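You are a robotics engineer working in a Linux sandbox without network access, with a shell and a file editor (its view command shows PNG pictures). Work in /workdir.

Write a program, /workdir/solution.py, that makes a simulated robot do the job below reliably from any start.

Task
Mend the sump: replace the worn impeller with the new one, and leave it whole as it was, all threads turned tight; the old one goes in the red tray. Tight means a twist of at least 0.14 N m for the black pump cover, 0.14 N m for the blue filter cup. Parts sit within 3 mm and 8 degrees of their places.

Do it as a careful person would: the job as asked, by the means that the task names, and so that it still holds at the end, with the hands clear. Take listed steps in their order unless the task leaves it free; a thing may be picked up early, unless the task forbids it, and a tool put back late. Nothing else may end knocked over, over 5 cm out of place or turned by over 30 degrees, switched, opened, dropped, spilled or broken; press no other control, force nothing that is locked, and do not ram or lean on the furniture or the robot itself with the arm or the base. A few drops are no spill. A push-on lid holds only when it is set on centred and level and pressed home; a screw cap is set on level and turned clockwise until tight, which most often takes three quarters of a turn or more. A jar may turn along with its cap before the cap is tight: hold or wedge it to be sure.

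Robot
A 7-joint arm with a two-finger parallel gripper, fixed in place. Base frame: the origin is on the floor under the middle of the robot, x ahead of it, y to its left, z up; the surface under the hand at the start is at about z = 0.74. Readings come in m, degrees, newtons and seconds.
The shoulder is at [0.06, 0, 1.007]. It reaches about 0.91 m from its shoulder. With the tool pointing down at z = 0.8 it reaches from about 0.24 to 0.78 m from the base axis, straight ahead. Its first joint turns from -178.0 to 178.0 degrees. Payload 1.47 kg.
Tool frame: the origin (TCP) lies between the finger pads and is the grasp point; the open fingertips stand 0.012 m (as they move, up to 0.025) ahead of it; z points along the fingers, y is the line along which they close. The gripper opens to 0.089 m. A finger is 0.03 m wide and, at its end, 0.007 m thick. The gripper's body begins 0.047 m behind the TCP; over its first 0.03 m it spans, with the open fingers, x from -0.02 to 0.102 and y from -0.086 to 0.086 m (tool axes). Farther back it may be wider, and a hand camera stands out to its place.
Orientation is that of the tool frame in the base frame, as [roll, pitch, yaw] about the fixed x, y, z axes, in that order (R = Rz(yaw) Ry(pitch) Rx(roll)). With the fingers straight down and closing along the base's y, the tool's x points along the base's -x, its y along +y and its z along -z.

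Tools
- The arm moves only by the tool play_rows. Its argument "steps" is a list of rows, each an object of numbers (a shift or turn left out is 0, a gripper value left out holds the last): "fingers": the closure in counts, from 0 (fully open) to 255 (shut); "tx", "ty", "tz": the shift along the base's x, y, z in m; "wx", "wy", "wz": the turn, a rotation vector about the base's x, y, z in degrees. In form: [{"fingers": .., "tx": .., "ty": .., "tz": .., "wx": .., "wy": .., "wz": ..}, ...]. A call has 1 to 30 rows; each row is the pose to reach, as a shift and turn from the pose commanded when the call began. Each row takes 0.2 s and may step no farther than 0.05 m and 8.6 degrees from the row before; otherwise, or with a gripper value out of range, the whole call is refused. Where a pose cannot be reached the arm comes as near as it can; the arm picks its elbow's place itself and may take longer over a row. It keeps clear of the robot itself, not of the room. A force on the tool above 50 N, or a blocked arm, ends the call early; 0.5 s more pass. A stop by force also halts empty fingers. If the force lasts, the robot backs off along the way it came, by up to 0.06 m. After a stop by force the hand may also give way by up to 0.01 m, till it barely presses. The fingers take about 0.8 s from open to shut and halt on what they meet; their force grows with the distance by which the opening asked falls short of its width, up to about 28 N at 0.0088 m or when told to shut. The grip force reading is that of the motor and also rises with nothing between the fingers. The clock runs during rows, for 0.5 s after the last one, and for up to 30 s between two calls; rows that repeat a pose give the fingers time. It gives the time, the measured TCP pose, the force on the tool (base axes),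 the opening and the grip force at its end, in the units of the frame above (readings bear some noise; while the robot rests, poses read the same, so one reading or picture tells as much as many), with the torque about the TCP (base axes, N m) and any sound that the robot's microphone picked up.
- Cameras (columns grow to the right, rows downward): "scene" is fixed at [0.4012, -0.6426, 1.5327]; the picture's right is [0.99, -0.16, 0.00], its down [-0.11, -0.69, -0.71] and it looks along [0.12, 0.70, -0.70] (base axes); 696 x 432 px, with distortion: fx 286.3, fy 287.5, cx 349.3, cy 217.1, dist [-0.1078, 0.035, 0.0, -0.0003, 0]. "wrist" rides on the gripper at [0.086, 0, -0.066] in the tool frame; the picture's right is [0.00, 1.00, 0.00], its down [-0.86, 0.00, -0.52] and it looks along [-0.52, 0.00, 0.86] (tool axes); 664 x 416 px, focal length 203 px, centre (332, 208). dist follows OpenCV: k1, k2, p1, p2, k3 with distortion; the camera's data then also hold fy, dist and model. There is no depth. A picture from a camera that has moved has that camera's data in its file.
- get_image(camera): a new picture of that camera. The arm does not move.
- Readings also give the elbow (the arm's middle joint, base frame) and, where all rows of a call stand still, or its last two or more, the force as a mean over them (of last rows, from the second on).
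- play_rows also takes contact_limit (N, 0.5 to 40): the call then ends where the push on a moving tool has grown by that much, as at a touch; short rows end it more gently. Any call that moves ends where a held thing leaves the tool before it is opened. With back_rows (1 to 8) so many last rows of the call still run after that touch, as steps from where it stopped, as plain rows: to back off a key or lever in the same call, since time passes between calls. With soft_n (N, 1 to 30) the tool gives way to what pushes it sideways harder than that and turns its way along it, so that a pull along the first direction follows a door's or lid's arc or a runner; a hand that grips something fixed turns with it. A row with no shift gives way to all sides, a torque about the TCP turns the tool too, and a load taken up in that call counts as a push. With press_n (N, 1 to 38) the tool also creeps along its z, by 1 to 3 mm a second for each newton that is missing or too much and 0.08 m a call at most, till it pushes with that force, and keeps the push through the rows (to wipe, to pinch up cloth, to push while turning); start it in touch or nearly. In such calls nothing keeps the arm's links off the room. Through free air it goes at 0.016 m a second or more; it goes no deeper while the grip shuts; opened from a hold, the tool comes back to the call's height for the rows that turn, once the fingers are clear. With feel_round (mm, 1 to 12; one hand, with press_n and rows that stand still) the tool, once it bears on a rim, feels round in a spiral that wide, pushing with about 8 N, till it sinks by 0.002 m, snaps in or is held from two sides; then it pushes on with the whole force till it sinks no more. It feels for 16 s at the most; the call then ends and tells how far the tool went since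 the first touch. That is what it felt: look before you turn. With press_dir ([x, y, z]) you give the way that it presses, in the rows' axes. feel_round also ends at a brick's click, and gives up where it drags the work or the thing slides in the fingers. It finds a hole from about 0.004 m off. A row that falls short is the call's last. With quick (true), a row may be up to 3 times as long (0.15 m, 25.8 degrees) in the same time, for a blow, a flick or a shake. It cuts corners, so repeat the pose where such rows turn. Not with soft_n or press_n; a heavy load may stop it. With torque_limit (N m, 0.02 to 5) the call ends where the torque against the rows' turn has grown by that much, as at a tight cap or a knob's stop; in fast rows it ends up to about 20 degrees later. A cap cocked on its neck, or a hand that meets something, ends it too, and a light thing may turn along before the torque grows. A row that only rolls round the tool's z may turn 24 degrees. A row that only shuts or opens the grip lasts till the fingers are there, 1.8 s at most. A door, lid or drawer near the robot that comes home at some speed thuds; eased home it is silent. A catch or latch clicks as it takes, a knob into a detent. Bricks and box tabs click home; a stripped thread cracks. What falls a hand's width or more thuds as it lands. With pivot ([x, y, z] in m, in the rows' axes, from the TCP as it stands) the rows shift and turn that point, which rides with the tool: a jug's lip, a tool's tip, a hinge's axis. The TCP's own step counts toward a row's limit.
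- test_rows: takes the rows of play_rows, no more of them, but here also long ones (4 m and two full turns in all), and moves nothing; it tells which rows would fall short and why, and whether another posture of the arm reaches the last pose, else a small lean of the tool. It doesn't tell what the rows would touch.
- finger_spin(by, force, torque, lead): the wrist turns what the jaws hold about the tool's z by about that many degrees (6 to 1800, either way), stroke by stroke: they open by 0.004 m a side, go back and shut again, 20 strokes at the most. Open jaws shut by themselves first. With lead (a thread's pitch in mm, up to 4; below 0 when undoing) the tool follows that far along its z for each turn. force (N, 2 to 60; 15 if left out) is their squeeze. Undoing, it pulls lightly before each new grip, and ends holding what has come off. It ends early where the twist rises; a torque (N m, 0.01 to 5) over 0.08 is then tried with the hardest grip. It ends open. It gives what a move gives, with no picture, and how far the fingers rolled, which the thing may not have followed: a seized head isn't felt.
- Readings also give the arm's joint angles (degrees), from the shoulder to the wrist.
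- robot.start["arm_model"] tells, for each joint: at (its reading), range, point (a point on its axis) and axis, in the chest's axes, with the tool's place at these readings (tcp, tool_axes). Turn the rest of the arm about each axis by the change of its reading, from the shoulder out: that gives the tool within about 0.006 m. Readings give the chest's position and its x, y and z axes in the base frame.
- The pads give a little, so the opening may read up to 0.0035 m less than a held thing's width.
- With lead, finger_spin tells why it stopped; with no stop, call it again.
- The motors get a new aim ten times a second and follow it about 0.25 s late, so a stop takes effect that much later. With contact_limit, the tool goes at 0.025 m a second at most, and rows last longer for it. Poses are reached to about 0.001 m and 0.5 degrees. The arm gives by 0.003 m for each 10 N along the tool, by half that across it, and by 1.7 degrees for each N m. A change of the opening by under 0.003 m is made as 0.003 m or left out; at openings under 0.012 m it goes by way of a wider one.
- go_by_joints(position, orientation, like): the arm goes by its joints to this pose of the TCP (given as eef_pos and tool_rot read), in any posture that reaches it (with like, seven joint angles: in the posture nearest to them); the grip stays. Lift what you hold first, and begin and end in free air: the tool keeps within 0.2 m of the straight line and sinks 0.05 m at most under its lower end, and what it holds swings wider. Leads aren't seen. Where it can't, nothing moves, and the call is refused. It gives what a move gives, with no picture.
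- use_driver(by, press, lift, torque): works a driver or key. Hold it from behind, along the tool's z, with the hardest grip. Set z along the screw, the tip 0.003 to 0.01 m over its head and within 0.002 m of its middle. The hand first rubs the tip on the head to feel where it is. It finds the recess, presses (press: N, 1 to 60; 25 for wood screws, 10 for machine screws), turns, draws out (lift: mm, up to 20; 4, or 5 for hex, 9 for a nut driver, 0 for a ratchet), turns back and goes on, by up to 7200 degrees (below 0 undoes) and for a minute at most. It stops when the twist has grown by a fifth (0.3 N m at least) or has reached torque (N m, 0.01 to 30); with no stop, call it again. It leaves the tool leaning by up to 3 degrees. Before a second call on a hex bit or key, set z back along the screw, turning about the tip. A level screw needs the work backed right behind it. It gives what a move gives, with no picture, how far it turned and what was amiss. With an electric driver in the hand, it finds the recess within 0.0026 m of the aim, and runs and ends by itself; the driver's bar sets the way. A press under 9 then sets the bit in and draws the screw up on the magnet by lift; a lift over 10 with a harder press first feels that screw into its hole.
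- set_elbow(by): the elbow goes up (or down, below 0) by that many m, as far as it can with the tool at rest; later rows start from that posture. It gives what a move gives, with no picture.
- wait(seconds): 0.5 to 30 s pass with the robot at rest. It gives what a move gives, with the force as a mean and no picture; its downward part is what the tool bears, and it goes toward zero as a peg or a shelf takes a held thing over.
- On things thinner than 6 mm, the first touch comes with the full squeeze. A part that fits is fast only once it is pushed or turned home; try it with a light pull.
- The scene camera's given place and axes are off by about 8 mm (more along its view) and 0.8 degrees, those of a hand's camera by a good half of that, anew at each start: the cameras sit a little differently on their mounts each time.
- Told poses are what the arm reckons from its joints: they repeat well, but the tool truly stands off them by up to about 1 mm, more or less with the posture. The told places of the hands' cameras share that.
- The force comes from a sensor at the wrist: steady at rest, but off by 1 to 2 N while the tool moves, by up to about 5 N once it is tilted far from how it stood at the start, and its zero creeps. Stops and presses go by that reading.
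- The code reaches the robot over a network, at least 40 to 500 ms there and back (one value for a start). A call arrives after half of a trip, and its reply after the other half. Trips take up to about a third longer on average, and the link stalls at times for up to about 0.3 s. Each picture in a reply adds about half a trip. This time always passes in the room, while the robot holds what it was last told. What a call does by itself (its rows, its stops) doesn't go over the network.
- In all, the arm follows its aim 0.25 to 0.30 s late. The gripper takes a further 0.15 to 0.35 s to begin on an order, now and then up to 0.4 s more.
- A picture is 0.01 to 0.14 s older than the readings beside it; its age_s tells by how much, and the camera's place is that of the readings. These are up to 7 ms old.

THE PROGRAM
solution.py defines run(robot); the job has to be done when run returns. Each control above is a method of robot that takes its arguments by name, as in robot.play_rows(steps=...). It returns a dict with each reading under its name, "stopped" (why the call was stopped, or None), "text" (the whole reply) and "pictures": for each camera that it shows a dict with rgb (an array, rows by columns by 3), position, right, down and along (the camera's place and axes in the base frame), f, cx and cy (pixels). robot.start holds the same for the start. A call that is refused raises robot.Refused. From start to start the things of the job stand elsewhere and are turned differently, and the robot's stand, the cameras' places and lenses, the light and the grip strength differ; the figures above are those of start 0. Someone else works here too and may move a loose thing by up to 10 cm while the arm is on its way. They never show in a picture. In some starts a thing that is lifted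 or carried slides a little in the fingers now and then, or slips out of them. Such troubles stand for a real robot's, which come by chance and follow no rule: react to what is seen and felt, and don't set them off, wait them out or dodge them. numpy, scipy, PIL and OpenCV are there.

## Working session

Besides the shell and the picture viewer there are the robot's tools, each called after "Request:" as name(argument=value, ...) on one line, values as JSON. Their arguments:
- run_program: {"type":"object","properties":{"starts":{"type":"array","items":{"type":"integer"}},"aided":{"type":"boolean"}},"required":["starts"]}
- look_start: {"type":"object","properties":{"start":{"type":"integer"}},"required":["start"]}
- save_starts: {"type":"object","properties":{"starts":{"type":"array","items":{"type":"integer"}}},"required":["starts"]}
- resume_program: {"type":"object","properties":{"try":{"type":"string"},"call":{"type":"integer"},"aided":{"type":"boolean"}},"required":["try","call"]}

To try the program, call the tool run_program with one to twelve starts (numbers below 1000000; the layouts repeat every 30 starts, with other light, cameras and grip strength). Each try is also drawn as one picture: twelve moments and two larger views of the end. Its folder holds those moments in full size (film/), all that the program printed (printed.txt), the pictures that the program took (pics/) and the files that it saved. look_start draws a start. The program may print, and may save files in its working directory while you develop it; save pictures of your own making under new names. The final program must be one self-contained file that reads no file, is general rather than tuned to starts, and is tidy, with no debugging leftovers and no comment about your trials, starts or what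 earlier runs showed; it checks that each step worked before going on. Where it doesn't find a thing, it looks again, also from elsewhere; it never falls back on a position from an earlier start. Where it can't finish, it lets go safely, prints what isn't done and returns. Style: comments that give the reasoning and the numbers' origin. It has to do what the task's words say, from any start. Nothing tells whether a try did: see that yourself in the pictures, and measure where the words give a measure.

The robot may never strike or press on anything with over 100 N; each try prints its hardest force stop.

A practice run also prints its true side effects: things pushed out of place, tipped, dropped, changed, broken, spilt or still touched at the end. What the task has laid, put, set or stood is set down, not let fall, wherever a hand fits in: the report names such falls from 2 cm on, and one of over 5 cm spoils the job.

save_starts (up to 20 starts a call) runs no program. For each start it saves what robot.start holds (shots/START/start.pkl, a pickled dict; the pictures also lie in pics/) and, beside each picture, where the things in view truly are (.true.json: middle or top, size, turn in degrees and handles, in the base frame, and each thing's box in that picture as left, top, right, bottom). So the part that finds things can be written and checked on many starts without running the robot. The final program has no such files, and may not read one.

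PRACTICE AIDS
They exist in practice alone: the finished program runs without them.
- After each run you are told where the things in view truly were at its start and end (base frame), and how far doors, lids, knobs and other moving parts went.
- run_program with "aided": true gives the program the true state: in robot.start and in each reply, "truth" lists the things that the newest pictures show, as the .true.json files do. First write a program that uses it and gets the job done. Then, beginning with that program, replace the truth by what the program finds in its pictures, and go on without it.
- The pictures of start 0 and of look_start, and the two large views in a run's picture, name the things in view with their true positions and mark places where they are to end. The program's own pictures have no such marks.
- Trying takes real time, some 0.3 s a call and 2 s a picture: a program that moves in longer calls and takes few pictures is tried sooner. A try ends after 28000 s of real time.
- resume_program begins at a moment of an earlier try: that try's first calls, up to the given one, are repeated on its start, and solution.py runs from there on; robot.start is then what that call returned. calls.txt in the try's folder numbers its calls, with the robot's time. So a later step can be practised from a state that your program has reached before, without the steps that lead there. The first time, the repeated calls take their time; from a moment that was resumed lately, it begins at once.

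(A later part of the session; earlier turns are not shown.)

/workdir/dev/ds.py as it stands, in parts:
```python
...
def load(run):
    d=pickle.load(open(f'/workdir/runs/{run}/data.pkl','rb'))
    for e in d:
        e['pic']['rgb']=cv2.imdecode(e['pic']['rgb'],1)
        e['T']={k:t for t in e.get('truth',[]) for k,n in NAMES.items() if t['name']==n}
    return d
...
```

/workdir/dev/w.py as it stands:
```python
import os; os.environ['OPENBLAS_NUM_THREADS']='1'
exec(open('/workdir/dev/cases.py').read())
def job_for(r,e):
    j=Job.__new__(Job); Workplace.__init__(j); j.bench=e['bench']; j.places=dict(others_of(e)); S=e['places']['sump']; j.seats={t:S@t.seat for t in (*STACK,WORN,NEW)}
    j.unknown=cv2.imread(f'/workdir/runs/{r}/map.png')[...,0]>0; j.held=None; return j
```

Request:
run_program(starts=[84,85,86,87,88,89,90,91,92,93,94,95])

```text
start 84: the program ran to its end; ended at 969 s after 461 calls; force stops 0; side effects: none; picture: runs/046_start84/film.png
truly, at the start (base frame, m): new impeller middle [0.566, -0.497, 0.752], turned -144.0 degrees; steel screen middle [0.65, -0.26, 0.821], turned -90.0 degrees; yellow bearing ring middle [0.65, -0.26, 0.85], turned -90.0 degrees; grey spray arm middle [0.65, -0.26, 0.864], turned -90.0 degrees; black pump cover middle [0.65, -0.26, 0.83], turned -90.0 degrees; blue filter cup middle [0.584, -0.26, 0.805], turned -90.0 degrees; red hub cap middle [0.65, -0.26, 0.882], turned -90.0 degrees; sump tray top [0.76, 0.04, 0.744], turned -90.0 degrees
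truly, at the end (base frame, m): steel screen middle [0.65, -0.261, 0.821], turned -90.0 degrees; yellow bearing ring middle [0.65, -0.261, 0.85], turned -88.0 degrees; grey spray arm middle [0.65, -0.261, 0.864], turned -90.0 degrees; black pump cover middle [0.65, -0.26, 0.83], turned -93.0 degrees; blue filter cup middle [0.584, -0.26, 0.805], turned -93.0 degrees; red hub cap middle [0.65, -0.26, 0.882], turned -90.0 degrees; worn impeller middle [0.763, 0.041, 0.756], turned 4.0 degrees; sump tray top [0.76, 0.04, 0.744], turned -90.0 degrees; red tray middle [0.76, 0.04, 0.752], turned -90.0 degrees
The black pump cover is tight: 0.34 N m after 362 degrees.
The blue filter cup is tight: 0.26 N m after 360 degrees.
The sump is mended and whole; the worn impeller lies in the red tray.

start 85: the program ran to its end; ended at 826 s after 451 calls; force stops 0; side effects: none; picture: runs/046_start85/film.png
truly, at the start (base frame, m): new impeller middle [0.499, -0.407, 0.752], turned -35.0 degrees; steel screen middle [0.65, -0.26, 0.821], turned -90.0 degrees; grey spray arm middle [0.65, -0.26, 0.864], turned -90.0 degrees; black pump cover middle [0.65, -0.26, 0.83], turned -90.0 degrees; blue filter cup middle [0.584, -0.26, 0.805], turned -90.0 degrees; red hub cap middle [0.65, -0.26, 0.882], turned -90.0 degrees; sump tray top [0.76, 0.04, 0.744], turned -90.0 degrees
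truly, at the end (base frame, m): steel screen middle [0.651, -0.26, 0.821], turned -90.0 degrees; grey spray arm middle [0.65, -0.26, 0.864], turned -90.0 degrees; blue filter cup middle [0.584, -0.26, 0.805], turned -93.0 degrees; red hub cap middle [0.65, -0.26, 0.882], turned -90.0 degrees; worn impeller middle [0.76, 0.04, 0.756], turned 3.0 degrees; sump tray top [0.76, 0.04, 0.744], turned -90.0 degrees; red tray middle [0.76, 0.04, 0.752], turned -90.0 degrees
The black pump cover is tight: 0.40 N m after 362 degrees.
The blue filter cup is tight: 0.37 N m after 359 degrees.
The sump is mended and whole; the worn impeller lies in the red tray.

start 86: the program ran to its end; ended at 1047 s after 469 calls; force stops 0; side effects: none; picture: runs/046_start86/film.png
truly, at the start (base frame, m): new impeller middle [0.548, -0.364, 0.752], turned -91.0 degrees; steel screen middle [0.65, -0.21, 0.821], turned -90.0 degrees; yellow bearing ring middle [0.65, -0.21, 0.85], turned -90.0 degrees; grey spray arm middle [0.65, -0.21, 0.864], turned -90.0 degrees; black pump cover middle [0.65, -0.21, 0.83], turned -90.0 degrees; blue filter cup middle [0.584, -0.21, 0.805], turned -90.0 degrees; red hub cap middle [0.65, -0.21, 0.882], turned -90.0 degrees; sump tray top [0.76, 0.09, 0.744], turned -90.0 degrees
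truly, at the end (base frame, m): steel screen middle [0.65, -0.21, 0.821], turned -91.0 degrees; grey spray arm middle [0.65, -0.211, 0.864], turned -90.0 degrees; black pump cover middle [0.65, -0.21, 0.83], turned -94.0 degrees; blue filter cup middle [0.584, -0.21, 0.805], turned -93.0 degrees; red hub cap middle [0.65, -0.21, 0.882], turned -90.0 degrees; worn impeller middle [0.761, 0.091, 0.756], turned 8.0 degrees; sump tray top [0.76, 0.09, 0.744], turned -90.0 degrees; red tray middle [0.76, 0.09, 0.752], turned -90.0 degrees
The black pump cover is tight: 0.33 N m after 361 degrees.
The blue filter cup is tight: 0.49 N m after 361 degrees.
The sump is mended and whole; the worn impeller lies in the red tray.

start 87: the program ran to its end; ended at 1049 s after 473 calls; force stops 0; side effects: none; picture: runs/046_start87/film.png
truly, at the start (base frame, m): new impeller middle [0.496, -0.268, 0.752], turned -174.0 degrees; steel screen middle [0.65, -0.26, 0.821], turned -90.0 degrees; grey spray arm middle [0.65, -0.26, 0.864], turned -90.0 degrees; black pump cover middle [0.65, -0.26, 0.83], turned -90.0 degrees; blue filter cup middle [0.584, -0.26, 0.805], turned -90.0 degrees; red hub cap middle [0.65, -0.26, 0.882], turned -90.0 degrees; sump tray top [0.76, 0.04, 0.744], turned -90.0 degrees
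truly, at the end (base frame, m): steel screen middle [0.65, -0.26, 0.821], turned -90.0 degrees; grey spray arm middle [0.65, -0.26, 0.864], turned -91.0 degrees; black pump cover middle [0.65, -0.26, 0.83], turned -94.0 degrees; blue filter cup middle [0.584, -0.26, 0.805], turned -94.0 degrees; red hub cap middle [0.65, -0.26, 0.882], turned -90.0 degrees; worn impeller middle [0.76, 0.04, 0.756], turned 3.0 degrees; sump tray top [0.76, 0.04, 0.744], turned -90.0 degrees; red tray middle [0.76, 0.04, 0.752], turned -90.0 degrees
The black pump cover is tight: 0.28 N m after 362 degrees.
The blue filter cup is tight: 0.45 N m after 361 degrees.
The sump is mended and whole; the worn impeller lies in the red tray.

start 88: the program ran to its end; ended at 772 s after 424 calls; force stops 0; side effects: none; picture: runs/046_start88/film.png
truly, at the start (base frame, m): new impeller middle [0.467, -0.412, 0.752], turned 179.0 degrees; steel screen middle [0.65, -0.26, 0.821], turned -90.0 degrees; yellow bearing ring middle [0.65, -0.26, 0.85], turned -90.0 degrees; grey spray arm middle [0.65, -0.26, 0.864], turned -90.0 degrees; black pump cover middle [0.65, -0.26, 0.83], turned -90.0 degrees; blue filter cup middle [0.584, -0.26, 0.805], turned -90.0 degrees; red hub cap middle [0.65, -0.26, 0.882], turned -90.0 degrees; sump tray top [0.76, 0.04, 0.744], turned -90.0 degrees
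truly, at the end (base frame, m): steel screen middle [0.65, -0.261, 0.821], turned -91.0 degrees; grey spray arm middle [0.651, -0.26, 0.864], turned -90.0 degrees; blue filter cup middle [0.584, -0.26, 0.805], turned -88.0 degrees; red hub cap middle [0.65, -0.26, 0.882], turned -90.0 degrees; worn impeller middle [0.759, 0.039, 0.756], turned 3.0 degrees; sump tray top [0.76, 0.04, 0.744], turned -90.0 degrees; red tray middle [0.76, 0.04, 0.752], turned -90.0 degrees
The black pump cover is tight: 0.26 N m after 356 degrees.
The blue filter cup is tight: 0.26 N m after 356 degrees.
The sump is mended and whole; the worn impeller lies in the red tray.

start 89: the program ran to its end; ended at 877 s after 448 calls; force stops 0; side effects: none; picture: runs/046_start89/film.png
truly, at the start (base frame, m): new impeller middle [0.547, -0.399, 0.752], turned 177.0 degrees; steel screen middle [0.65, -0.26, 0.821], turned -90.0 degrees; yellow bearing ring middle [0.65, -0.26, 0.85], turned -90.0 degrees; grey spray arm middle [0.65, -0.26, 0.864], turned -90.0 degrees; black pump cover middle [0.65, -0.26, 0.83], turned -90.0 degrees; blue filter cup middle [0.584, -0.26, 0.805], turned -90.0 degrees; red hub cap middle [0.65, -0.26, 0.882], turned -90.0 degrees; sump tray top [0.76, 0.04, 0.744], turned -90.0 degrees
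truly, at the end (base frame, m): steel screen middle [0.65, -0.26, 0.821], turned -90.0 degrees; grey spray arm middle [0.65, -0.26, 0.864], turned -90.0 degrees; blue filter cup middle [0.584, -0.26, 0.805], turned -92.0 degrees; red hub cap middle [0.65, -0.26, 0.882], turned -88.0 degrees; worn impeller middle [0.76, 0.039, 0.756], turned 3.0 degrees; sump tray top [0.76, 0.04, 0.744], turned -90.0 degrees; red tray middle [0.76, 0.04, 0.752], turned -90.0 degrees
The black pump cover is tight: 0.31 N m after 362 degrees.
The blue filter cup is tight: 0.32 N m after 360 degrees.
The sump is mended and whole; the worn impeller lies in the red tray.

start 90: the program ran to its end; ended at 1069 s after 505 calls; force stops 0; side effects: none; picture: runs/046_start90/film.png
truly, at the start (base frame, m): new impeller middle [0.58, -0.467, 0.752], turned 61.0 degrees; steel screen middle [0.65, -0.26, 0.821], turned -90.0 degrees; yellow bearing ring middle [0.65, -0.26, 0.85], turned -90.0 degrees; grey spray arm middle [0.65, -0.26, 0.864], turned -90.0 degrees; black pump cover middle [0.65, -0.26, 0.83], turned -90.0 degrees; blue filter cup middle [0.584, -0.26, 0.805], turned -90.0 degrees; red hub cap middle [0.65, -0.26, 0.882], turned -90.0 degrees
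truly, at the end (base frame, m): steel screen middle [0.65, -0.261, 0.821], turned -90.0 degrees; grey spray arm middle [0.65, -0.261, 0.864], turned -90.0 degrees; black pump cover middle [0.65, -0.26, 0.83], turned -88.0 degrees; blue filter cup middle [0.584, -0.26, 0.805], turned 92.0 degrees; red hub cap middle [0.65, -0.26, 0.882], turned -90.0 degrees; worn impeller middle [0.764, 0.04, 0.756], turned 3.0 degrees; sump tray top [0.76, 0.04, 0.744], turned -90.0 degrees; red tray middle [0.76, 0.04, 0.752], turned -90.0 degrees
Trouble: something is in the way under the blue filter cup.
The blue filter cup left the fingers.
The black pump cover is tight: 0.27 N m after 356 degrees.
The blue filter cup left the fingers.
The blue filter cup is tight: 0.26 N m after 354 degrees.
The sump is mended and whole; the worn impeller lies in the red tray.

start 91: the program ran to its end; ended at 1092 s after 562 calls; force stops 0; side effects: none; picture: runs/046_start91/film.png
truly, at the start (base frame, m): new impeller middle [0.418, -0.54, 0.752], turned -131.0 degrees; steel screen middle [0.65, -0.36, 0.821], turned -90.0 degrees; yellow bearing ring middle [0.65, -0.36, 0.85], turned -90.0 degrees; grey spray arm middle [0.65, -0.36, 0.864], turned -90.0 degrees; black pump cover middle [0.65, -0.36, 0.83], turned -90.0 degrees; blue filter cup middle [0.584, -0.36, 0.805], turned -90.0 degrees; red hub cap middle [0.65, -0.36, 0.882], turned -90.0 degrees; sump tray top [0.76, -0.06, 0.744], turned -90.0 degrees
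truly, at the end (base frame, m): steel screen middle [0.65, -0.361, 0.821], turned -90.0 degrees; grey spray arm middle [0.65, -0.36, 0.864], turned -90.0 degrees; black pump cover middle [0.65, -0.36, 0.83], turned -93.0 degrees; blue filter cup middle [0.584, -0.36, 0.805], turned -93.0 degrees; red hub cap middle [0.65, -0.36, 0.882], turned -90.0 degrees; worn impeller middle [0.759, -0.06, 0.756], turned -5.0 degrees; sump tray top [0.76, -0.06, 0.744], turned -90.0 degrees; red tray middle [0.76, -0.06, 0.752], turned -90.0 degrees
The black pump cover is tight: 0.26 N m after 371 degrees.
Trouble: the black pump cover stands 14 degrees askew.
Trouble: the black pump cover did not go on.
The black pump cover is tight: 0.26 N m after 361 degrees.
The blue filter cup is tight: 0.28 N m after 360 degrees.
The sump is mended and whole; the worn impeller lies in the red tray.

start 92: the program ran to its end; ended at 840 s after 423 calls; force stops 0; side effects: none; picture: runs/046_start92/film.png
truly, at the start (base frame, m): new impeller middle [0.549, -0.4, 0.752], turned 24.0 degrees; steel screen middle [0.65, -0.26, 0.821], turned -90.0 degrees; grey spray arm middle [0.65, -0.26, 0.864], turned -90.0 degrees; black pump cover middle [0.65, -0.26, 0.83], turned -90.0 degrees; blue filter cup middle [0.584, -0.26, 0.805], turned -90.0 degrees; red hub cap middle [0.65, -0.26, 0.882], turned -90.0 degrees; sump tray top [0.76, 0.04, 0.744], turned -90.0 degrees
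truly, at the end (base frame, m): steel screen middle [0.65, -0.261, 0.821], turned -90.0 degrees; grey spray arm middle [0.65, -0.261, 0.864], turned -90.0 degrees; black pump cover middle [0.65, -0.26, 0.83], turned -93.0 degrees; blue filter cup middle [0.584, -0.26, 0.805], turned -89.0 degrees; red hub cap middle [0.65, -0.26, 0.882], turned -90.0 degrees; worn impeller middle [0.76, 0.04, 0.756], turned 3.0 degrees; sump tray top [0.76, 0.04, 0.744], turned -90.0 degrees; red tray middle [0.76, 0.04, 0.752], turned -90.0 degrees
The black pump cover is tight: 0.34 N m after 362 degrees.
The blue filter cup is tight: 0.26 N m after 356 degrees.
The sump is mended and whole; the worn impeller lies in the red tray.

start 93: the program ran to its end; ended at 914 s after 479 calls; force stops 0; side effects: none; picture: runs/046_start93/film.png
truly, at the start (base frame, m): new impeller middle [0.463, -0.126, 0.752], turned -121.0 degrees; steel screen middle [0.65, -0.21, 0.821], turned -90.0 degrees; yellow bearing ring middle [0.65, -0.21, 0.85], turned -90.0 degrees; grey spray arm middle [0.65, -0.21, 0.864], turned -90.0 degrees; black pump cover middle [0.65, -0.21, 0.83], turned -90.0 degrees; blue filter cup middle [0.584, -0.21, 0.805], turned -90.0 degrees; red hub cap middle [0.65, -0.21, 0.882], turned -90.0 degrees; sump tray top [0.76, 0.09, 0.744], turned -90.0 degrees
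truly, at the end (base frame, m): steel screen middle [0.65, -0.21, 0.821], turned -91.0 degrees; grey spray arm middle [0.65, -0.211, 0.864], turned -90.0 degrees; black pump cover middle [0.65, -0.21, 0.83], turned -88.0 degrees; blue filter cup middle [0.584, -0.21, 0.805], turned -94.0 degrees; red hub cap middle [0.65, -0.21, 0.882], turned -90.0 degrees; worn impeller middle [0.76, 0.09, 0.756], turned 7.0 degrees; sump tray top [0.76, 0.09, 0.744], turned -90.0 degrees; red tray middle [0.76, 0.09, 0.752], turned -90.0 degrees
The black pump cover is tight: 0.26 N m after 358 degrees.
The blue filter cup is tight: 0.49 N m after 362 degrees.
The sump is mended and whole; the worn impeller lies in the red tray.

start 94: the program ran to its end; ended at 897 s after 436 calls; force stops 0; side effects: none; picture: runs/046_start94/film.png
truly, at the start (base frame, m): new impeller middle [0.607, -0.344, 0.752], turned 100.0 degrees; steel screen middle [0.65, -0.06, 0.821], turned -90.0 degrees; yellow bearing ring middle [0.65, -0.06, 0.85], turned -90.0 degrees; grey spray arm middle [0.65, -0.06, 0.864], turned -90.0 degrees; black pump cover middle [0.65, -0.06, 0.83], turned -90.0 degrees; blue filter cup middle [0.584, -0.06, 0.805], turned -90.0 degrees; red hub cap middle [0.65, -0.06, 0.882], turned -90.0 degrees; sump tray top [0.76, 0.24, 0.744], turned -90.0 degrees
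truly, at the end (base frame, m): steel screen middle [0.65, -0.059, 0.821], turned -90.0 degrees; grey spray arm middle [0.65, -0.06, 0.864], turned -90.0 degrees; blue filter cup middle [0.584, -0.06, 0.805], turned -88.0 degrees; red hub cap middle [0.65, -0.06, 0.882], turned -90.0 degrees; worn impeller middle [0.762, 0.242, 0.756], turned 19.0 degrees; sump tray top [0.76, 0.24, 0.744], turned -90.0 degrees; red tray middle [0.76, 0.24, 0.752], turned -90.0 degrees
The black pump cover is tight: 0.34 N m after 361 degrees.
The blue filter cup is tight: 0.26 N m after 356 degrees.
The sump is mended and whole; the worn impeller lies in the red tray.

start 95: the program ran to its end; ended at 848 s after 446 calls; force stops 0; side effects: none; picture: runs/046_start95/film.png
truly, at the start (base frame, m): new impeller middle [0.639, -0.499, 0.752], turned -24.0 degrees; steel screen middle [0.65, -0.26, 0.821], turned -90.0 degrees; yellow bearing ring middle [0.65, -0.26, 0.85], turned -90.0 degrees; grey spray arm middle [0.65, -0.26, 0.864], turned -90.0 degrees; black pump cover middle [0.65, -0.26, 0.83], turned -90.0 degrees; blue filter cup middle [0.584, -0.26, 0.805], turned -90.0 degrees; red hub cap middle [0.65, -0.26, 0.882], turned -90.0 degrees; sump tray top [0.76, 0.04, 0.744], turned -90.0 degrees
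truly, at the end (base frame, m): steel screen middle [0.65, -0.26, 0.821], turned -90.0 degrees; grey spray arm middle [0.65, -0.261, 0.864], turned -90.0 degrees; black pump cover middle [0.65, -0.26, 0.83], turned -86.0 degrees; blue filter cup middle [0.584, -0.26, 0.805], turned -87.0 degrees; red hub cap middle [0.65, -0.26, 0.882], turned -90.0 degrees; worn impeller middle [0.759, 0.041, 0.756], turned 3.0 degrees; sump tray top [0.76, 0.04, 0.744], turned -90.0 degrees; red tray middle [0.76, 0.04, 0.752], turned -90.0 degrees
The black pump cover is tight: 0.26 N m after 354 degrees.
The blue filter cup left the fingers.
The blue filter cup is tight: 0.26 N m after 355 degrees.
The sump is mended and whole; the worn impeller lies in the red tray.
```

View /workdir/runs/046_start90/film.png

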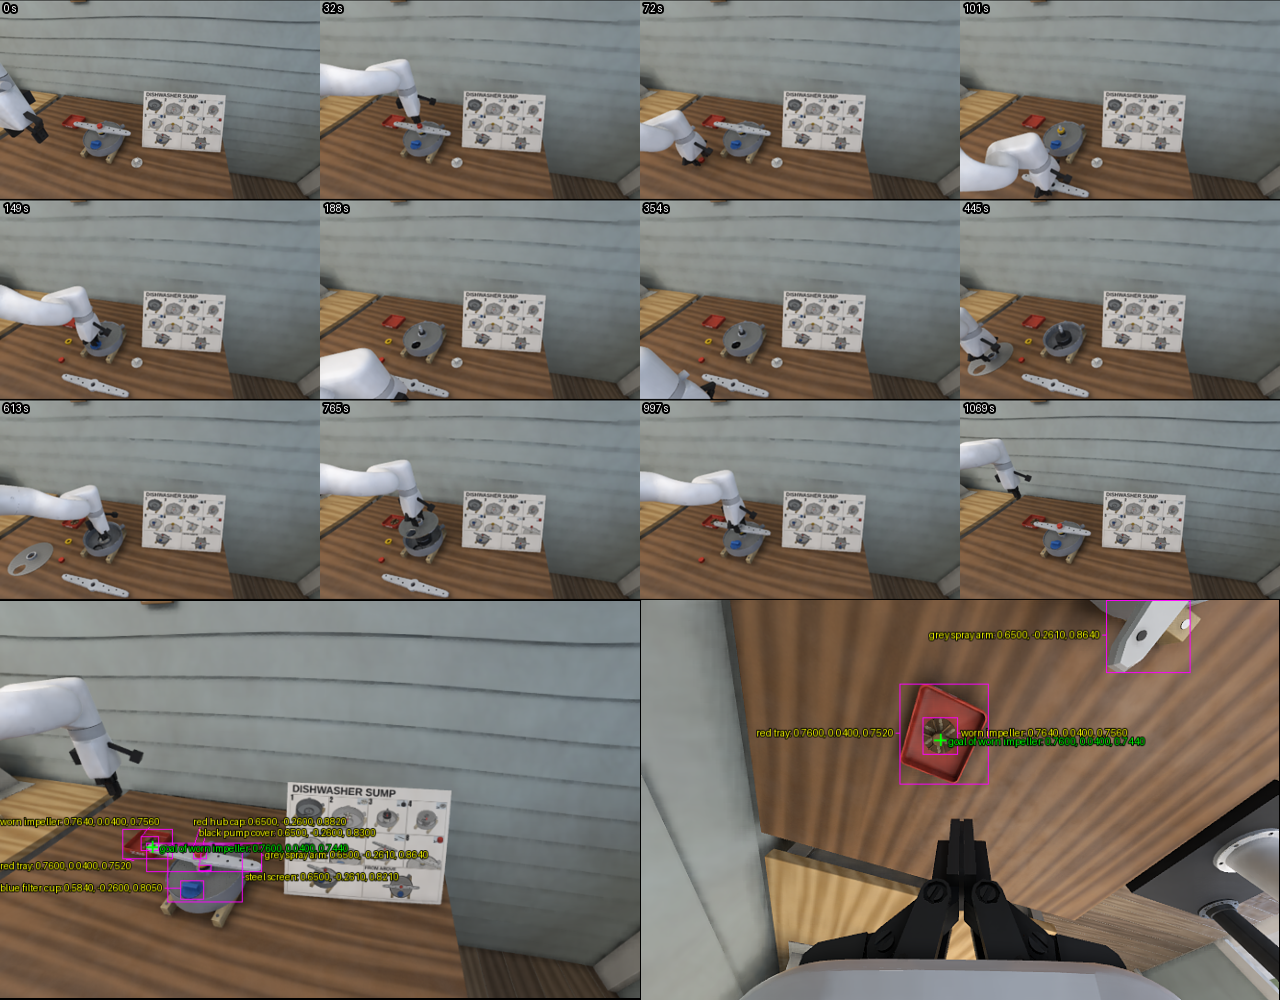

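```bash
cd /workdir; ls runs/046_start90 runs/046_start90/film; cat runs/046_start90/printed.txt; ls runs/046_start90/pics | wc -l; sed -n 1,400p runs/046_start90/calls.txt | cut -c1-150 | sed -n 85,150p
```

```text
runs/046_start90:
calls.txt
film
film.png
pics
printed.txt
solution.py

runs/046_start90/film:
00_0s.png
01_32s.png
02_72s.png
03_101s.png
04_149s.png
05_188s.png
06_354s.png
07_445s.png
08_613s.png
09_765s.png
10_997s.png
11_1069s.png
Trouble: something is in the way under the blue filter cup.
The blue filter cup left the fingers.
The black pump cover is tight: 0.27 N m after 356 degrees.
The blue filter cup left the fingers.
The blue filter cup is tight: 0.26 N m after 354 degrees.
The sump is mended and whole; the worn impeller lies in the red tray.
252
85 167.1 s play_rows
86 168.6 s play_rows
87 173.2 s play_rows
88 174.5 s play_rows
89 175.6 s play_rows
90 177.6 s play_rows
91 181.3 s play_rows
92 181.5 s get_image
93 184.4 s play_rows
94 185.8 s play_rows
95 188.3 s play_rows
96 189.6 s play_rows
97 191.0 s play_rows
98 195.7 s play_rows
99 199.0 s play_rows
100 199.3 s get_image
101 202.9 s play_rows
102 203.0 s get_image
103 206.7 s play_rows
104 206.8 s get_image
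105 241.7 s play_rows
106 243.0 s play_rows
107 243.2 s get_image
108 246.8 s play_rows
109 247.0 s get_image
110 250.6 s play_rows
111 250.8 s get_image
112 285.2 s play_rows
113 285.4 s get_image
114 287.1 s play_rows
115 290.5 s play_rows
116 292.3 s play_rows
117 292.5 s get_image
118 294.6 s play_rows
119 299.4 s play_rows
120 300.9 s play_rows
121 301.1 s get_image
122 304.4 s play_rows
123 305.9 s play_rows
124 307.4 s play_rows
125 308.6 s play_rows
126 311.5 s play_rows
127 311.7 s get_image
128 315.4 s play_rows
129 315.5 s get_image
130 319.2 s play_rows
131 319.4 s get_image
132 354.2 s play_rows
133 355.8 s play_rows
134 356.0 s get_image
135 360.8 s play_rows
136 360.9 s get_image
137 362.6 s play_rows
138 366.3 s play_rows
139 368.4 s play_rows
140 368.5 s get_image
141 370.4 s play_rows
142 374.7 s play_rows
143 374.9 s get_image
144 379.1 s play_rows
145 380.6 s play_rows
146 382.1 s play_rows
147 386.8 s play_rows
148 389.1 s play_rows
149 389.3 s get_image
150 390.9 s play_rows
```

```bash
cd /workdir; ls runs/046_start90/pics | grep png | tr '\n' ' ' | cut -c1-2500; python3 - <<'E'
import glob,json,numpy as np,cv2
fs=sorted(f for f in glob.glob('runs/046_start90/pics/*wrist*.png'))
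P=np.array([0.584,-0.26,0.825])
out=[]
for f in fs:
    j=json.load(open(f[:-4]+'.json'))
    if not out and f==fs[0]: print(j.keys())
    d=P-np.array(j['position']); z=d@j['along']
    if z<0.05: continue
    u=j['cx']+j['f']*(d@j['right'])/z; v=j['cy']+j['f']*(d@j['down'])/z
    if 60<u<600 and 50<v<250 and np.linalg.norm(d)<0.24: out.append((f,u,v,z))
print(len(out))
sel=out[:6]+out[-12:]
tiles=[]
for f,u,v,z in sel:
    im=cv2.imread(f); s=int(203*0.045/z)
    t=cv2.getRectSubPix(im,(2*s,2*s),(u,v)); t=cv2.resize(t,(210,210),interpolation=cv2.INTER_CUBIC)
    cv2.putText(t,f.split('/')[-1][:4],(3,14),0,0.5,(0,255,255),1); tiles.append(t)
while len(tiles)%6: tiles.append(np.zeros_like(tiles[0]))
cv2.imwrite('pics/cup90.png',np.vstack([np.hstack(tiles[i:i+6]) for i in range(0,len(tiles),6)]))
E
```

```text
000_scene.png 000_wrist.png 003_wrist.png 006_wrist.png 008_wrist.png 011_wrist.png 013_wrist.png 016_wrist.png 029_wrist.png 031_wrist.png 036_wrist.png 040_wrist.png 046_wrist.png 049_wrist.png 051_wrist.png 056_wrist.png 060_wrist.png 066_wrist.png 069_wrist.png 071_wrist.png 076_wrist.png 080_wrist.png 086_wrist.png 088_wrist.png 091_wrist.png 095_wrist.png 115_wrist.png 125_wrist.png 127_wrist.png 129_wrist.png 133_wrist.png 135_wrist.png 137_wrist.png 140_wrist.png 144_wrist.png 149_wrist.png 155_wrist.png 157_wrist.png 160_wrist.png 164_wrist.png 166_wrist.png 170_wrist.png 174_wrist.png 180_wrist.png 182_wrist.png 185_wrist.png 189_wrist.png 192_wrist.png 197_wrist.png 200_wrist.png 202_wrist.png 207_wrist.png 210_wrist.png 216_wrist.png 218_wrist.png 220_wrist.png 224_wrist.png 243_wrist.png 252_wrist.png 255_wrist.png 257_wrist.png 259_wrist.png 263_wrist.png 267_wrist.png 269_wrist.png 270_wrist.png 276_wrist.png 278_wrist.png 281_wrist.png 284_wrist.png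 288_wrist.png 291_wrist.png 296_wrist.png 301_wrist.png 308_wrist.png 310_wrist.png 313_wrist.png 315_wrist.png 320_wrist.png 325_wrist.png 331_wrist.png 333_wrist.png 335_wrist.png 337_wrist.png 341_wrist.png 375_wrist.png 377_wrist.png 381_wrist.png 386_wrist.png 394_wrist.png 396_wrist.png 398_wrist.png 400_wrist.png 404_wrist.png 411_wrist.png 413_wrist.png 415_wrist.png 417_wrist.png 421_wrist.png 424_wrist.png 432_wrist.png 434_wrist.png 436_wrist.png 438_wrist.png 442_wrist.png 477_wrist.png 479_wrist.png 484_wrist.png 487_wrist.png 494_wrist.png 496_wrist.png 498_wrist.png 500_wrist.png 504_wrist.png 507_wrist.png 515_wrist.png 517_wrist.png 519_wrist.png 521_wrist.png 525_wrist.png 528_wrist.png 534_wrist.png 536_wrist.png 549_wrist.png 551_wrist.png 553_wrist.png 
dict_keys(['position', 'right', 'down', 'along', 'f', 'cx', 'cy', 'age_s'])
40
```

View /workdir/pics/cup90.png

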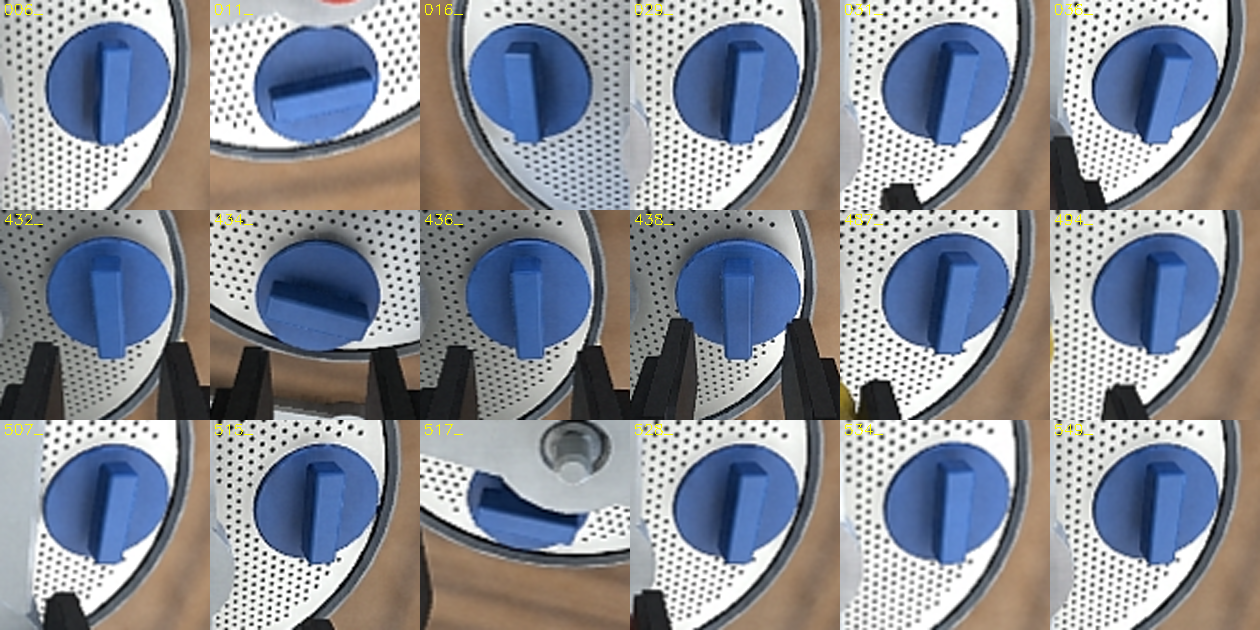

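Request:
run_program(starts=[96,97,98,99,100,101,102,103,104])

```text
start 96: the program ran to its end; ended at 982 s after 510 calls; force stops 0; side effects: none; picture: runs/047_start96/film.png
truly, at the start (base frame, m): new impeller middle [0.439, -0.143, 0.752], turned 126.0 degrees; steel screen middle [0.65, -0.16, 0.821], turned -90.0 degrees; grey spray arm middle [0.65, -0.16, 0.864], turned -90.0 degrees; black pump cover middle [0.65, -0.16, 0.83], turned -90.0 degrees; blue filter cup middle [0.584, -0.16, 0.805], turned -90.0 degrees; red hub cap middle [0.65, -0.16, 0.882], turned -90.0 degrees; sump tray top [0.76, 0.14, 0.744], turned -90.0 degrees
truly, at the end (base frame, m): steel screen middle [0.65, -0.16, 0.821], turned -91.0 degrees; grey spray arm middle [0.65, -0.161, 0.864], turned -90.0 degrees; black pump cover middle [0.65, -0.16, 0.83], turned -87.0 degrees; blue filter cup middle [0.584, -0.16, 0.805], turned -86.0 degrees; red hub cap middle [0.65, -0.16, 0.882], turned -91.0 degrees; worn impeller middle [0.76, 0.139, 0.756], turned 11.0 degrees; sump tray top [0.76, 0.14, 0.744], turned -90.0 degrees; red tray middle [0.76, 0.14, 0.752], turned -90.0 degrees
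The black pump cover is tight: 0.26 N m after 370 degrees.
Trouble: the black pump cover stands 13 degrees askew.
Trouble: the black pump cover did not go on.
The black pump cover is tight: 0.27 N m after 355 degrees.
The blue filter cup is tight: 0.26 N m after 354 degrees.
The sump is mended and whole; the worn impeller lies in the red tray.

start 97: the program ran to its end; ended at 833 s after 440 calls; force stops 0; side effects: none; picture: runs/047_start97/film.png
truly, at the start (base frame, m): new impeller middle [0.681, -0.54, 0.752], turned 77.0 degrees; steel screen middle [0.65, -0.26, 0.821], turned -90.0 degrees; yellow bearing ring middle [0.65, -0.26, 0.85], turned -90.0 degrees; grey spray arm middle [0.65, -0.26, 0.864], turned -90.0 degrees; black pump cover middle [0.65, -0.26, 0.83], turned -90.0 degrees; blue filter cup middle [0.584, -0.26, 0.805], turned -90.0 degrees; red hub cap middle [0.65, -0.26, 0.882], turned -90.0 degrees; sump tray top [0.76, 0.04, 0.744], turned -90.0 degrees
truly, at the end (base frame, m): steel screen middle [0.649, -0.261, 0.821], turned -90.0 degrees; yellow bearing ring middle [0.65, -0.261, 0.85], turned -91.0 degrees; grey spray arm middle [0.65, -0.261, 0.864], turned -90.0 degrees; black pump cover middle [0.65, -0.26, 0.83], turned -87.0 degrees; blue filter cup middle [0.584, -0.26, 0.805], turned -85.0 degrees; red hub cap middle [0.65, -0.26, 0.882], turned -90.0 degrees; worn impeller middle [0.76, 0.04, 0.756], turned 3.0 degrees; sump tray top [0.76, 0.04, 0.744], turned -90.0 degrees; red tray middle [0.76, 0.04, 0.752], turned -90.0 degrees
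The black pump cover is tight: 0.26 N m after 354 degrees.
The blue filter cup is tight: 0.26 N m after 353 degrees.
The sump is mended and whole; the worn impeller lies in the red tray.

start 98: the program ran to its end; ended at 880 s after 474 calls; force stops 0; side effects: none; picture: runs/047_start98/film.png
truly, at the start (base frame, m): new impeller middle [0.464, -0.358, 0.752], turned -115.0 degrees; steel screen middle [0.65, -0.26, 0.821], turned -90.0 degrees; yellow bearing ring middle [0.65, -0.26, 0.85], turned -90.0 degrees; grey spray arm middle [0.65, -0.26, 0.864], turned -90.0 degrees; black pump cover middle [0.65, -0.26, 0.83], turned -90.0 degrees; blue filter cup middle [0.584, -0.26, 0.805], turned -90.0 degrees; red hub cap middle [0.65, -0.26, 0.882], turned -90.0 degrees; sump tray top [0.76, 0.04, 0.744], turned -90.0 degrees
truly, at the end (base frame, m): steel screen middle [0.65, -0.26, 0.821], turned -90.0 degrees; grey spray arm middle [0.65, -0.261, 0.864], turned -90.0 degrees; blue filter cup middle [0.584, -0.26, 0.805], turned -94.0 degrees; red hub cap middle [0.65, -0.26, 0.882], turned -90.0 degrees; worn impeller middle [0.762, 0.04, 0.756], turned 3.0 degrees; sump tray top [0.76, 0.04, 0.744], turned -90.0 degrees; red tray middle [0.76, 0.04, 0.752], turned -90.0 degrees
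The black pump cover left the fingers.
The black pump cover is tight: 0.29 N m after 362 degrees.
The steel screen left the fingers.
The blue filter cup is tight: 0.44 N m after 361 degrees.
The sump is mended and whole; the worn impeller lies in the red tray.

start 99: the program ran to its end; ended at 827 s after 448 calls; force stops 0; side effects: none; picture: runs/047_start99/film.png
truly, at the start (base frame, m): new impeller middle [0.677, -0.372, 0.752], turned -10.0 degrees; steel screen middle [0.65, -0.21, 0.821], turned -90.0 degrees; grey spray arm middle [0.65, -0.21, 0.864], turned -90.0 degrees; black pump cover middle [0.65, -0.21, 0.83], turned -90.0 degrees; blue filter cup middle [0.584, -0.21, 0.805], turned -90.0 degrees; red hub cap middle [0.65, -0.21, 0.882], turned -90.0 degrees; sump tray top [0.76, 0.09, 0.744], turned -90.0 degrees
truly, at the end (base frame, m): steel screen middle [0.65, -0.21, 0.821], turned -90.0 degrees; grey spray arm middle [0.65, -0.211, 0.864], turned -90.0 degrees; black pump cover middle [0.65, -0.21, 0.83], turned -88.0 degrees; blue filter cup middle [0.584, -0.21, 0.805], turned -88.0 degrees; red hub cap middle [0.65, -0.21, 0.882], turned -90.0 degrees; worn impeller middle [0.76, 0.091, 0.756], turned 7.0 degrees; sump tray top [0.76, 0.09, 0.744], turned -90.0 degrees; red tray middle [0.76, 0.09, 0.752], turned -90.0 degrees
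The black pump cover is tight: 0.26 N m after 356 degrees.
The blue filter cup is tight: 0.26 N m after 358 degrees.
The sump is mended and whole; the worn impeller lies in the red tray.

start 100: the program ran to its end; ended at 854 s after 459 calls; force stops 0; side effects: none; picture: runs/047_start100/film.png
truly, at the start (base frame, m): new impeller middle [0.449, -0.365, 0.752], turned 160.0 degrees; steel screen middle [0.65, -0.31, 0.821], turned -90.0 degrees; grey spray arm middle [0.65, -0.31, 0.864], turned -90.0 degrees; black pump cover middle [0.65, -0.31, 0.83], turned -90.0 degrees; blue filter cup middle [0.584, -0.31, 0.805], turned -90.0 degrees; red hub cap middle [0.65, -0.31, 0.882], turned -90.0 degrees; sump tray top [0.76, -0.01, 0.744], turned -90.0 degrees
truly, at the end (base frame, m): steel screen middle [0.65, -0.311, 0.821], turned -90.0 degrees; grey spray arm middle [0.65, -0.311, 0.864], turned -90.0 degrees; black pump cover middle [0.65, -0.31, 0.83], turned -94.0 degrees; blue filter cup middle [0.584, -0.31, 0.805], turned -92.0 degrees; red hub cap middle [0.65, -0.31, 0.882], turned -90.0 degrees; worn impeller middle [0.762, -0.01, 0.756], turned -1.0 degrees; sump tray top [0.76, -0.01, 0.744], turned -90.0 degrees; red tray middle [0.76, -0.01, 0.752], turned -90.0 degrees
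The black pump cover is tight: 0.38 N m after 362 degrees.
The blue filter cup is tight: 0.54 N m after 361 degrees.
The sump is mended and whole; the worn impeller lies in the red tray.

start 101: the program ran to its end; ended at 897 s after 424 calls; force stops 0; side effects: none; picture: runs/047_start101/film.png
truly, at the start (base frame, m): new impeller middle [0.473, -0.306, 0.752], turned 13.0 degrees; steel screen middle [0.65, -0.31, 0.821], turned -90.0 degrees; grey spray arm middle [0.65, -0.31, 0.864], turned -90.0 degrees; black pump cover middle [0.65, -0.31, 0.83], turned -90.0 degrees; blue filter cup middle [0.584, -0.31, 0.805], turned -90.0 degrees; red hub cap middle [0.65, -0.31, 0.882], turned -90.0 degrees; sump tray top [0.76, -0.01, 0.744], turned -90.0 degrees
truly, at the end (base frame, m): steel screen middle [0.65, -0.31, 0.821], turned -90.0 degrees; grey spray arm middle [0.65, -0.31, 0.864], turned -90.0 degrees; blue filter cup middle [0.584, -0.31, 0.805], turned -87.0 degrees; red hub cap middle [0.65, -0.31, 0.882], turned -90.0 degrees; worn impeller middle [0.761, -0.01, 0.756], turned -1.0 degrees; sump tray top [0.76, -0.01, 0.744], turned -90.0 degrees; red tray middle [0.76, -0.01, 0.752], turned -90.0 degrees
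The black pump cover is tight: 0.26 N m after 357 degrees.
The blue filter cup is tight: 0.27 N m after 356 degrees.
The sump is mended and whole; the worn impeller lies in the red tray.

start 102: the program ran to its end; ended at 1005 s after 508 calls; force stops 0; side effects: none; picture: runs/047_start102/film.png
truly, at the start (base frame, m): new impeller middle [0.571, -0.378, 0.752], turned 53.0 degrees; steel screen middle [0.65, -0.16, 0.821], turned -90.0 degrees; yellow bearing ring middle [0.65, -0.16, 0.85], turned -90.0 degrees; grey spray arm middle [0.65, -0.16, 0.864], turned -90.0 degrees; black pump cover middle [0.65, -0.16, 0.83], turned -90.0 degrees; blue filter cup middle [0.584, -0.16, 0.805], turned -90.0 degrees; red hub cap middle [0.65, -0.16, 0.882], turned -90.0 degrees; sump tray top [0.76, 0.14, 0.744], turned -90.0 degrees
truly, at the end (base frame, m): steel screen middle [0.65, -0.16, 0.821], turned -90.0 degrees; grey spray arm middle [0.65, -0.161, 0.864], turned -90.0 degrees; blue filter cup middle [0.584, -0.16, 0.805], turned -93.0 degrees; red hub cap middle [0.65, -0.16, 0.882], turned -90.0 degrees; worn impeller middle [0.762, 0.14, 0.756], turned 11.0 degrees; sump tray top [0.76, 0.14, 0.744], turned -90.0 degrees; red tray middle [0.76, 0.14, 0.752], turned -90.0 degrees
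The new impeller left the fingers.
The black pump cover is tight: 0.36 N m after 362 degrees.
The blue filter cup left the fingers.
The blue filter cup is tight: 0.29 N m after 359 degrees.
The sump is mended and whole; the worn impeller lies in the red tray.

start 103: the program ran to its end; ended at 900 s after 463 calls; force stops 0; side effects: none; picture: runs/047_start103/film.png
truly, at the start (base frame, m): new impeller middle [0.482, -0.33, 0.752], turned -144.0 degrees; steel screen middle [0.65, -0.26, 0.821], turned -90.0 degrees; yellow bearing ring middle [0.65, -0.26, 0.85], turned -90.0 degrees; grey spray arm middle [0.65, -0.26, 0.864], turned -90.0 degrees; black pump cover middle [0.65, -0.26, 0.83], turned -90.0 degrees; blue filter cup middle [0.584, -0.26, 0.805], turned -90.0 degrees; red hub cap middle [0.65, -0.26, 0.882], turned -90.0 degrees; sump tray top [0.76, 0.04, 0.744], turned -90.0 degrees
truly, at the end (base frame, m): steel screen middle [0.65, -0.26, 0.821], turned -90.0 degrees; yellow bearing ring middle [0.65, -0.26, 0.85], turned -90.0 degrees; grey spray arm middle [0.65, -0.26, 0.864], turned -91.0 degrees; black pump cover middle [0.65, -0.26, 0.83], turned -93.0 degrees; blue filter cup middle [0.584, -0.26, 0.805], turned -93.0 degrees; red hub cap middle [0.65, -0.26, 0.882], turned -90.0 degrees; worn impeller middle [0.761, 0.041, 0.756], turned 3.0 degrees; sump tray top [0.76, 0.04, 0.744], turned -90.0 degrees; red tray middle [0.76, 0.04, 0.752], turned -90.0 degrees
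The black pump cover is tight: 0.29 N m after 361 degrees.
The blue filter cup is tight: 0.41 N m after 361 degrees.
The sump is mended and whole; the worn impeller lies in the red tray.

start 104: the program ran to its end; ended at 915 s after 450 calls; force stops 0; side effects: none; picture: runs/047_start104/film.png
truly, at the start (base frame, m): new impeller middle [0.443, -0.148, 0.752], turned -46.0 degrees; steel screen middle [0.65, -0.21, 0.821], turned -90.0 degrees; yellow bearing ring middle [0.65, -0.21, 0.85], turned -90.0 degrees; grey spray arm middle [0.65, -0.21, 0.864], turned -90.0 degrees; black pump cover middle [0.65, -0.21, 0.83], turned -90.0 degrees; blue filter cup middle [0.584, -0.21, 0.805], turned -90.0 degrees; red hub cap middle [0.65, -0.21, 0.882], turned -90.0 degrees; sump tray top [0.76, 0.09, 0.744], turned -90.0 degrees
truly, at the end (base frame, m): steel screen middle [0.65, -0.21, 0.821], turned -90.0 degrees; grey spray arm middle [0.65, -0.21, 0.864], turned -90.0 degrees; blue filter cup middle [0.584, -0.21, 0.805], turned -94.0 degrees; red hub cap middle [0.65, -0.21, 0.882], turned -90.0 degrees; worn impeller middle [0.759, 0.093, 0.756], turned 7.0 degrees; sump tray top [0.76, 0.09, 0.744], turned -90.0 degrees; red tray middle [0.76, 0.09, 0.752], turned -90.0 degrees
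The black pump cover is tight: 0.29 N m after 362 degrees.
The blue filter cup is tight: 0.27 N m after 361 degrees.
The sump is mended and whole; the worn impeller lies in the red tray.
```

```bash
cd /workdir; cat dev/mkresume.py | head -60; cat dev/harness.py | head -80; cut -c1-80 runs/047_start96/calls.txt | sed -n 225,330p | awk '{printf "%s:%s:%s  ", $1,$2,substr($4,1,4)} NR%8==0{print ""}'
```

```text
# dev/mkresume.py RUN CALL STEP astray...: writes dev/resume.py, which restores the job's state as of that call
exec(open("/workdir/dev/w.py").read())
import base64,zlib,pickle
r,c,step=sys.argv[1],int(sys.argv[2]),int(sys.argv[3]); d=load(r); e=[e for e in d if e['call']>c][0]
S=dict(places={k:v.tolist() for k,v in e['places'].items()},bench=float(e['bench']),mount=e['mount'].tolist(),err=e['err'].tolist(),wood=e['wood'].tolist())
u=base64.b64encode(zlib.compress(np.packbits(cv2.imread(f'/workdir/runs/{r}/map.png')[...,0]>0).tobytes())).decode()
open('/workdir/dev/resume.py','w').write(f'''
import base64,zlib
_S={S!r}
_steps=Job.steps
def _s(self):
    N=dict(_NAMES,sump=BOWL); self.places={{N[k]:np.array(v) for k,v in _S['places'].items()}}; self.bench=_S['bench']; self.mount=np.array(_S['mount']); self.mount_error=np.array(_S['err']); self.wood=np.array(_S['wood'])
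    self.seats={{t:self.places[BOWL]@t.seat for t in (*STACK,WORN,NEW)}}; self.astray={{N[k] for k in {sys.argv[4:]!r}}}
    self.unknown=np.unpackbits(np.frombuffer(zlib.decompress(base64.b64decode({u!r})),np.uint8))[:CELLS[0]*CELLS[1]].reshape(CELLS)>0
    return _steps(self)[{step}:]
Job.steps=_s
''')


# ---------------- dev harness ----------------
import pickle, time, traceback
_NAMES={t.name:t for t in (CAP,ARM,RING,CUP,SCREEN,COVER,WORN,NEW,TRAY)}
_log=open('events.txt','w'); _jl=open('joints.txt','w'); np.set_printoptions(suppress=True,linewidth=200); _st=dict(n=0,t=0,truth={},data=[],job=None,drop=None)
def _say(*x): print(f"[{_st['n']} {_st['t']:.0f}]",*x,file=_log); _log.flush()
class _Spy:
    def __init__(s,r): s.r=r; s.start=r.start; s.Refused=r.Refused
    def __getattr__(s,name):
        def call(**kw):
            rep=getattr(s.r,name)(**kw); _st['n']+=1; _st['t']=rep.get('t',_st['t'])
            for t in rep.get('truth',[]): _st['truth'][t['name']]=t
            if 'joint angles' in rep: print(_st['n'],name,rep['joint angles'],rep['eef_pos'],rep['tool_rot'],rep['contact_force'],rep['moment'],rep['finger_gap'],file=_jl,flush=True)
            if name=='get_image':
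                j=_st['job']; pic=dict(rep['pictures']['wrist']); pic['rgb']=cv2.imencode('.png',pic['rgb'])[1]
                _st['data'].append(dict(call=_st['n'],pic=pic,truth=rep.get('truth',[]),gap=j.arm.gap,mount=j.mount,err=j.mount_error,wood=j.wood,bench=j.bench,places={t.name:p for t,p in j.places.items()},held=j.held and j.held.name))
            elif rep['stopped'] or 'heard' in rep['text'] or 'out of reach' in rep['text']:
                _say('   ',{k:v for k,v in kw.items() if k!='steps'},str(rep['stopped']).replace('stopped in ','').replace('the force on the tool changed by as much as was asked','touch')[:60],[l for l in rep['text'].splitlines() if 'heard' in l or 'out of reach' in l],rep['eef_pos'],rep['contact_force'])
            return rep
        return call
_locate=locate
def locate(thing,views,pose,spread,axes=None,others=(),drop=None):
    t0=time.time(); p,q=_locate(thing,views,pose,spread,axes,others,drop); T=_st['truth'].get(thing.name); c=carried(p,thing.middle)
    _say('  loc',thing.name.split()[-1],len(views),'sp',spread[0],'q %.2f'%q,c.round(4).tolist(),'yaw %.1f tilt %.1f'%(heading(p),tilt(p)),'d',((c-carried(pose,thing.middle))*1e3).round(1).tolist(),'err %s y %s t %s'%(((c-T['centre'])*1e3).round(1).tolist(),T['yaw'],T['tilt']) if T else '','%.1fs'%(time.time()-t0))
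    return p,q
def _wrap(name):
    f=getattr(Job,name)
    def g(self,*a,**k):
        _say('>',name,*[x.name for x in a if isinstance(x,Thing)])
        try: r=f(self,*a,**k)
        except Trouble as e: _say('!',name,e); raise
        except Exception as e: _say('! BUG',traceback.format_exc()); print('BUG',repr(e)); raise
        if name in('sinks_to','comes_free','touch_cap','wind','plan_grip'): _say('<',name,np.round(np.hstack(r) if name=='plan_grip' else np.array(r,float),4),'left %.4f'%(self.held_pose()[2,3]-a[0]) if name=='sinks_to' else '')
        return r
    setattr(Job,name,g)
for _n in 'survey take_off discard put_on press_cap tighten sinks_to comes_free touch_cap wind plan_grip check_seat'.split(): _wrap(_n)
_init=Job.__init__
def _i(self,r): _init(self,r); _st['job']=self
Job.__init__=_i
_run=run
def run(robot):
    try: _run(_Spy(robot))
    finally:
        pickle.dump(_st['data'],open('data.pkl','wb')); j=_st['job']; cv2.imwrite('map.png',np.dstack([j.unknown*255,np.clip((j.heights(0)-j.bench)*3000,0,255),j.unknown*0]).astype(np.uint8))
225:447.7:play  226:447.9:get_  227:452.7:play  228:452.8:get_  229:454.6:play  230:454.8:get_  231:456.4:play  232:461.2:play  
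233:463.5:play  234:463.6:get_  235:466.4:play  236:467.5:play  237:472.4:play  238:473.9:play  239:476.0:play  240:478.0:play  
241:479.1:play  242:483.8:play  243:486.6:play  244:488.4:play  245:489.4:play  246:494.1:play  247:495.6:play  248:497.6:play  
249:499.5:play  250:502.4:play  251:507.3:play  252:511.6:play  253:512.7:play  254:513.8:play  255:515.0:play  256:517.0:play  
257:518.3:play  258:519.8:go_b  259:521.3:play  260:521.4:get_  261:523.4:play  262:523.5:get_  263:525.0:play  264:529.7:play  
265:530.8:play  266:532.9:play  267:533.0:get_  268:534.6:play  269:535.7:play  270:540.4:play  271:542.9:play  272:544.1:play  
273:545.2:play  274:550.1:play  275:551.5:play  276:553.6:play  277:555.6:play  278:560.3:play  279:561.5:play  280:562.8:play  
281:564.1:play  282:564.2:get_  283:569.2:play  284:569.4:get_  285:573.3:play  286:574.5:play  287:576.8:play  288:578.1:play  
289:580.0:go_b  290:584.7:play  291:584.8:get_  292:586.4:play  293:586.5:get_  294:589.1:play  295:589.2:get_  296:590.9:play  
297:595.8:play  298:597.6:play  299:597.7:get_  300:599.6:play  301:604.0:play  302:604.2:get_  303:605.5:play  304:610.4:play  
305:611.7:play  306:613.4:play  307:615.5:play  308:615.6:get_  309:619.6:play  310:619.7:get_  311:624.3:play  312:624.4:get_  
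313:626.2:play  314:626.4:get_  315:627.8:play  316:632.7:play  317:634.2:play  318:634.3:get_  319:636.1:play  320:637.2:play  
321:641.9:play  322:643.4:play  323:645.5:play  324:647.5:play  325:648.6:play  326:653.3:play  327:656.2:play  328:657.9:play  
329:659.0:play  330:663.7:play  
```

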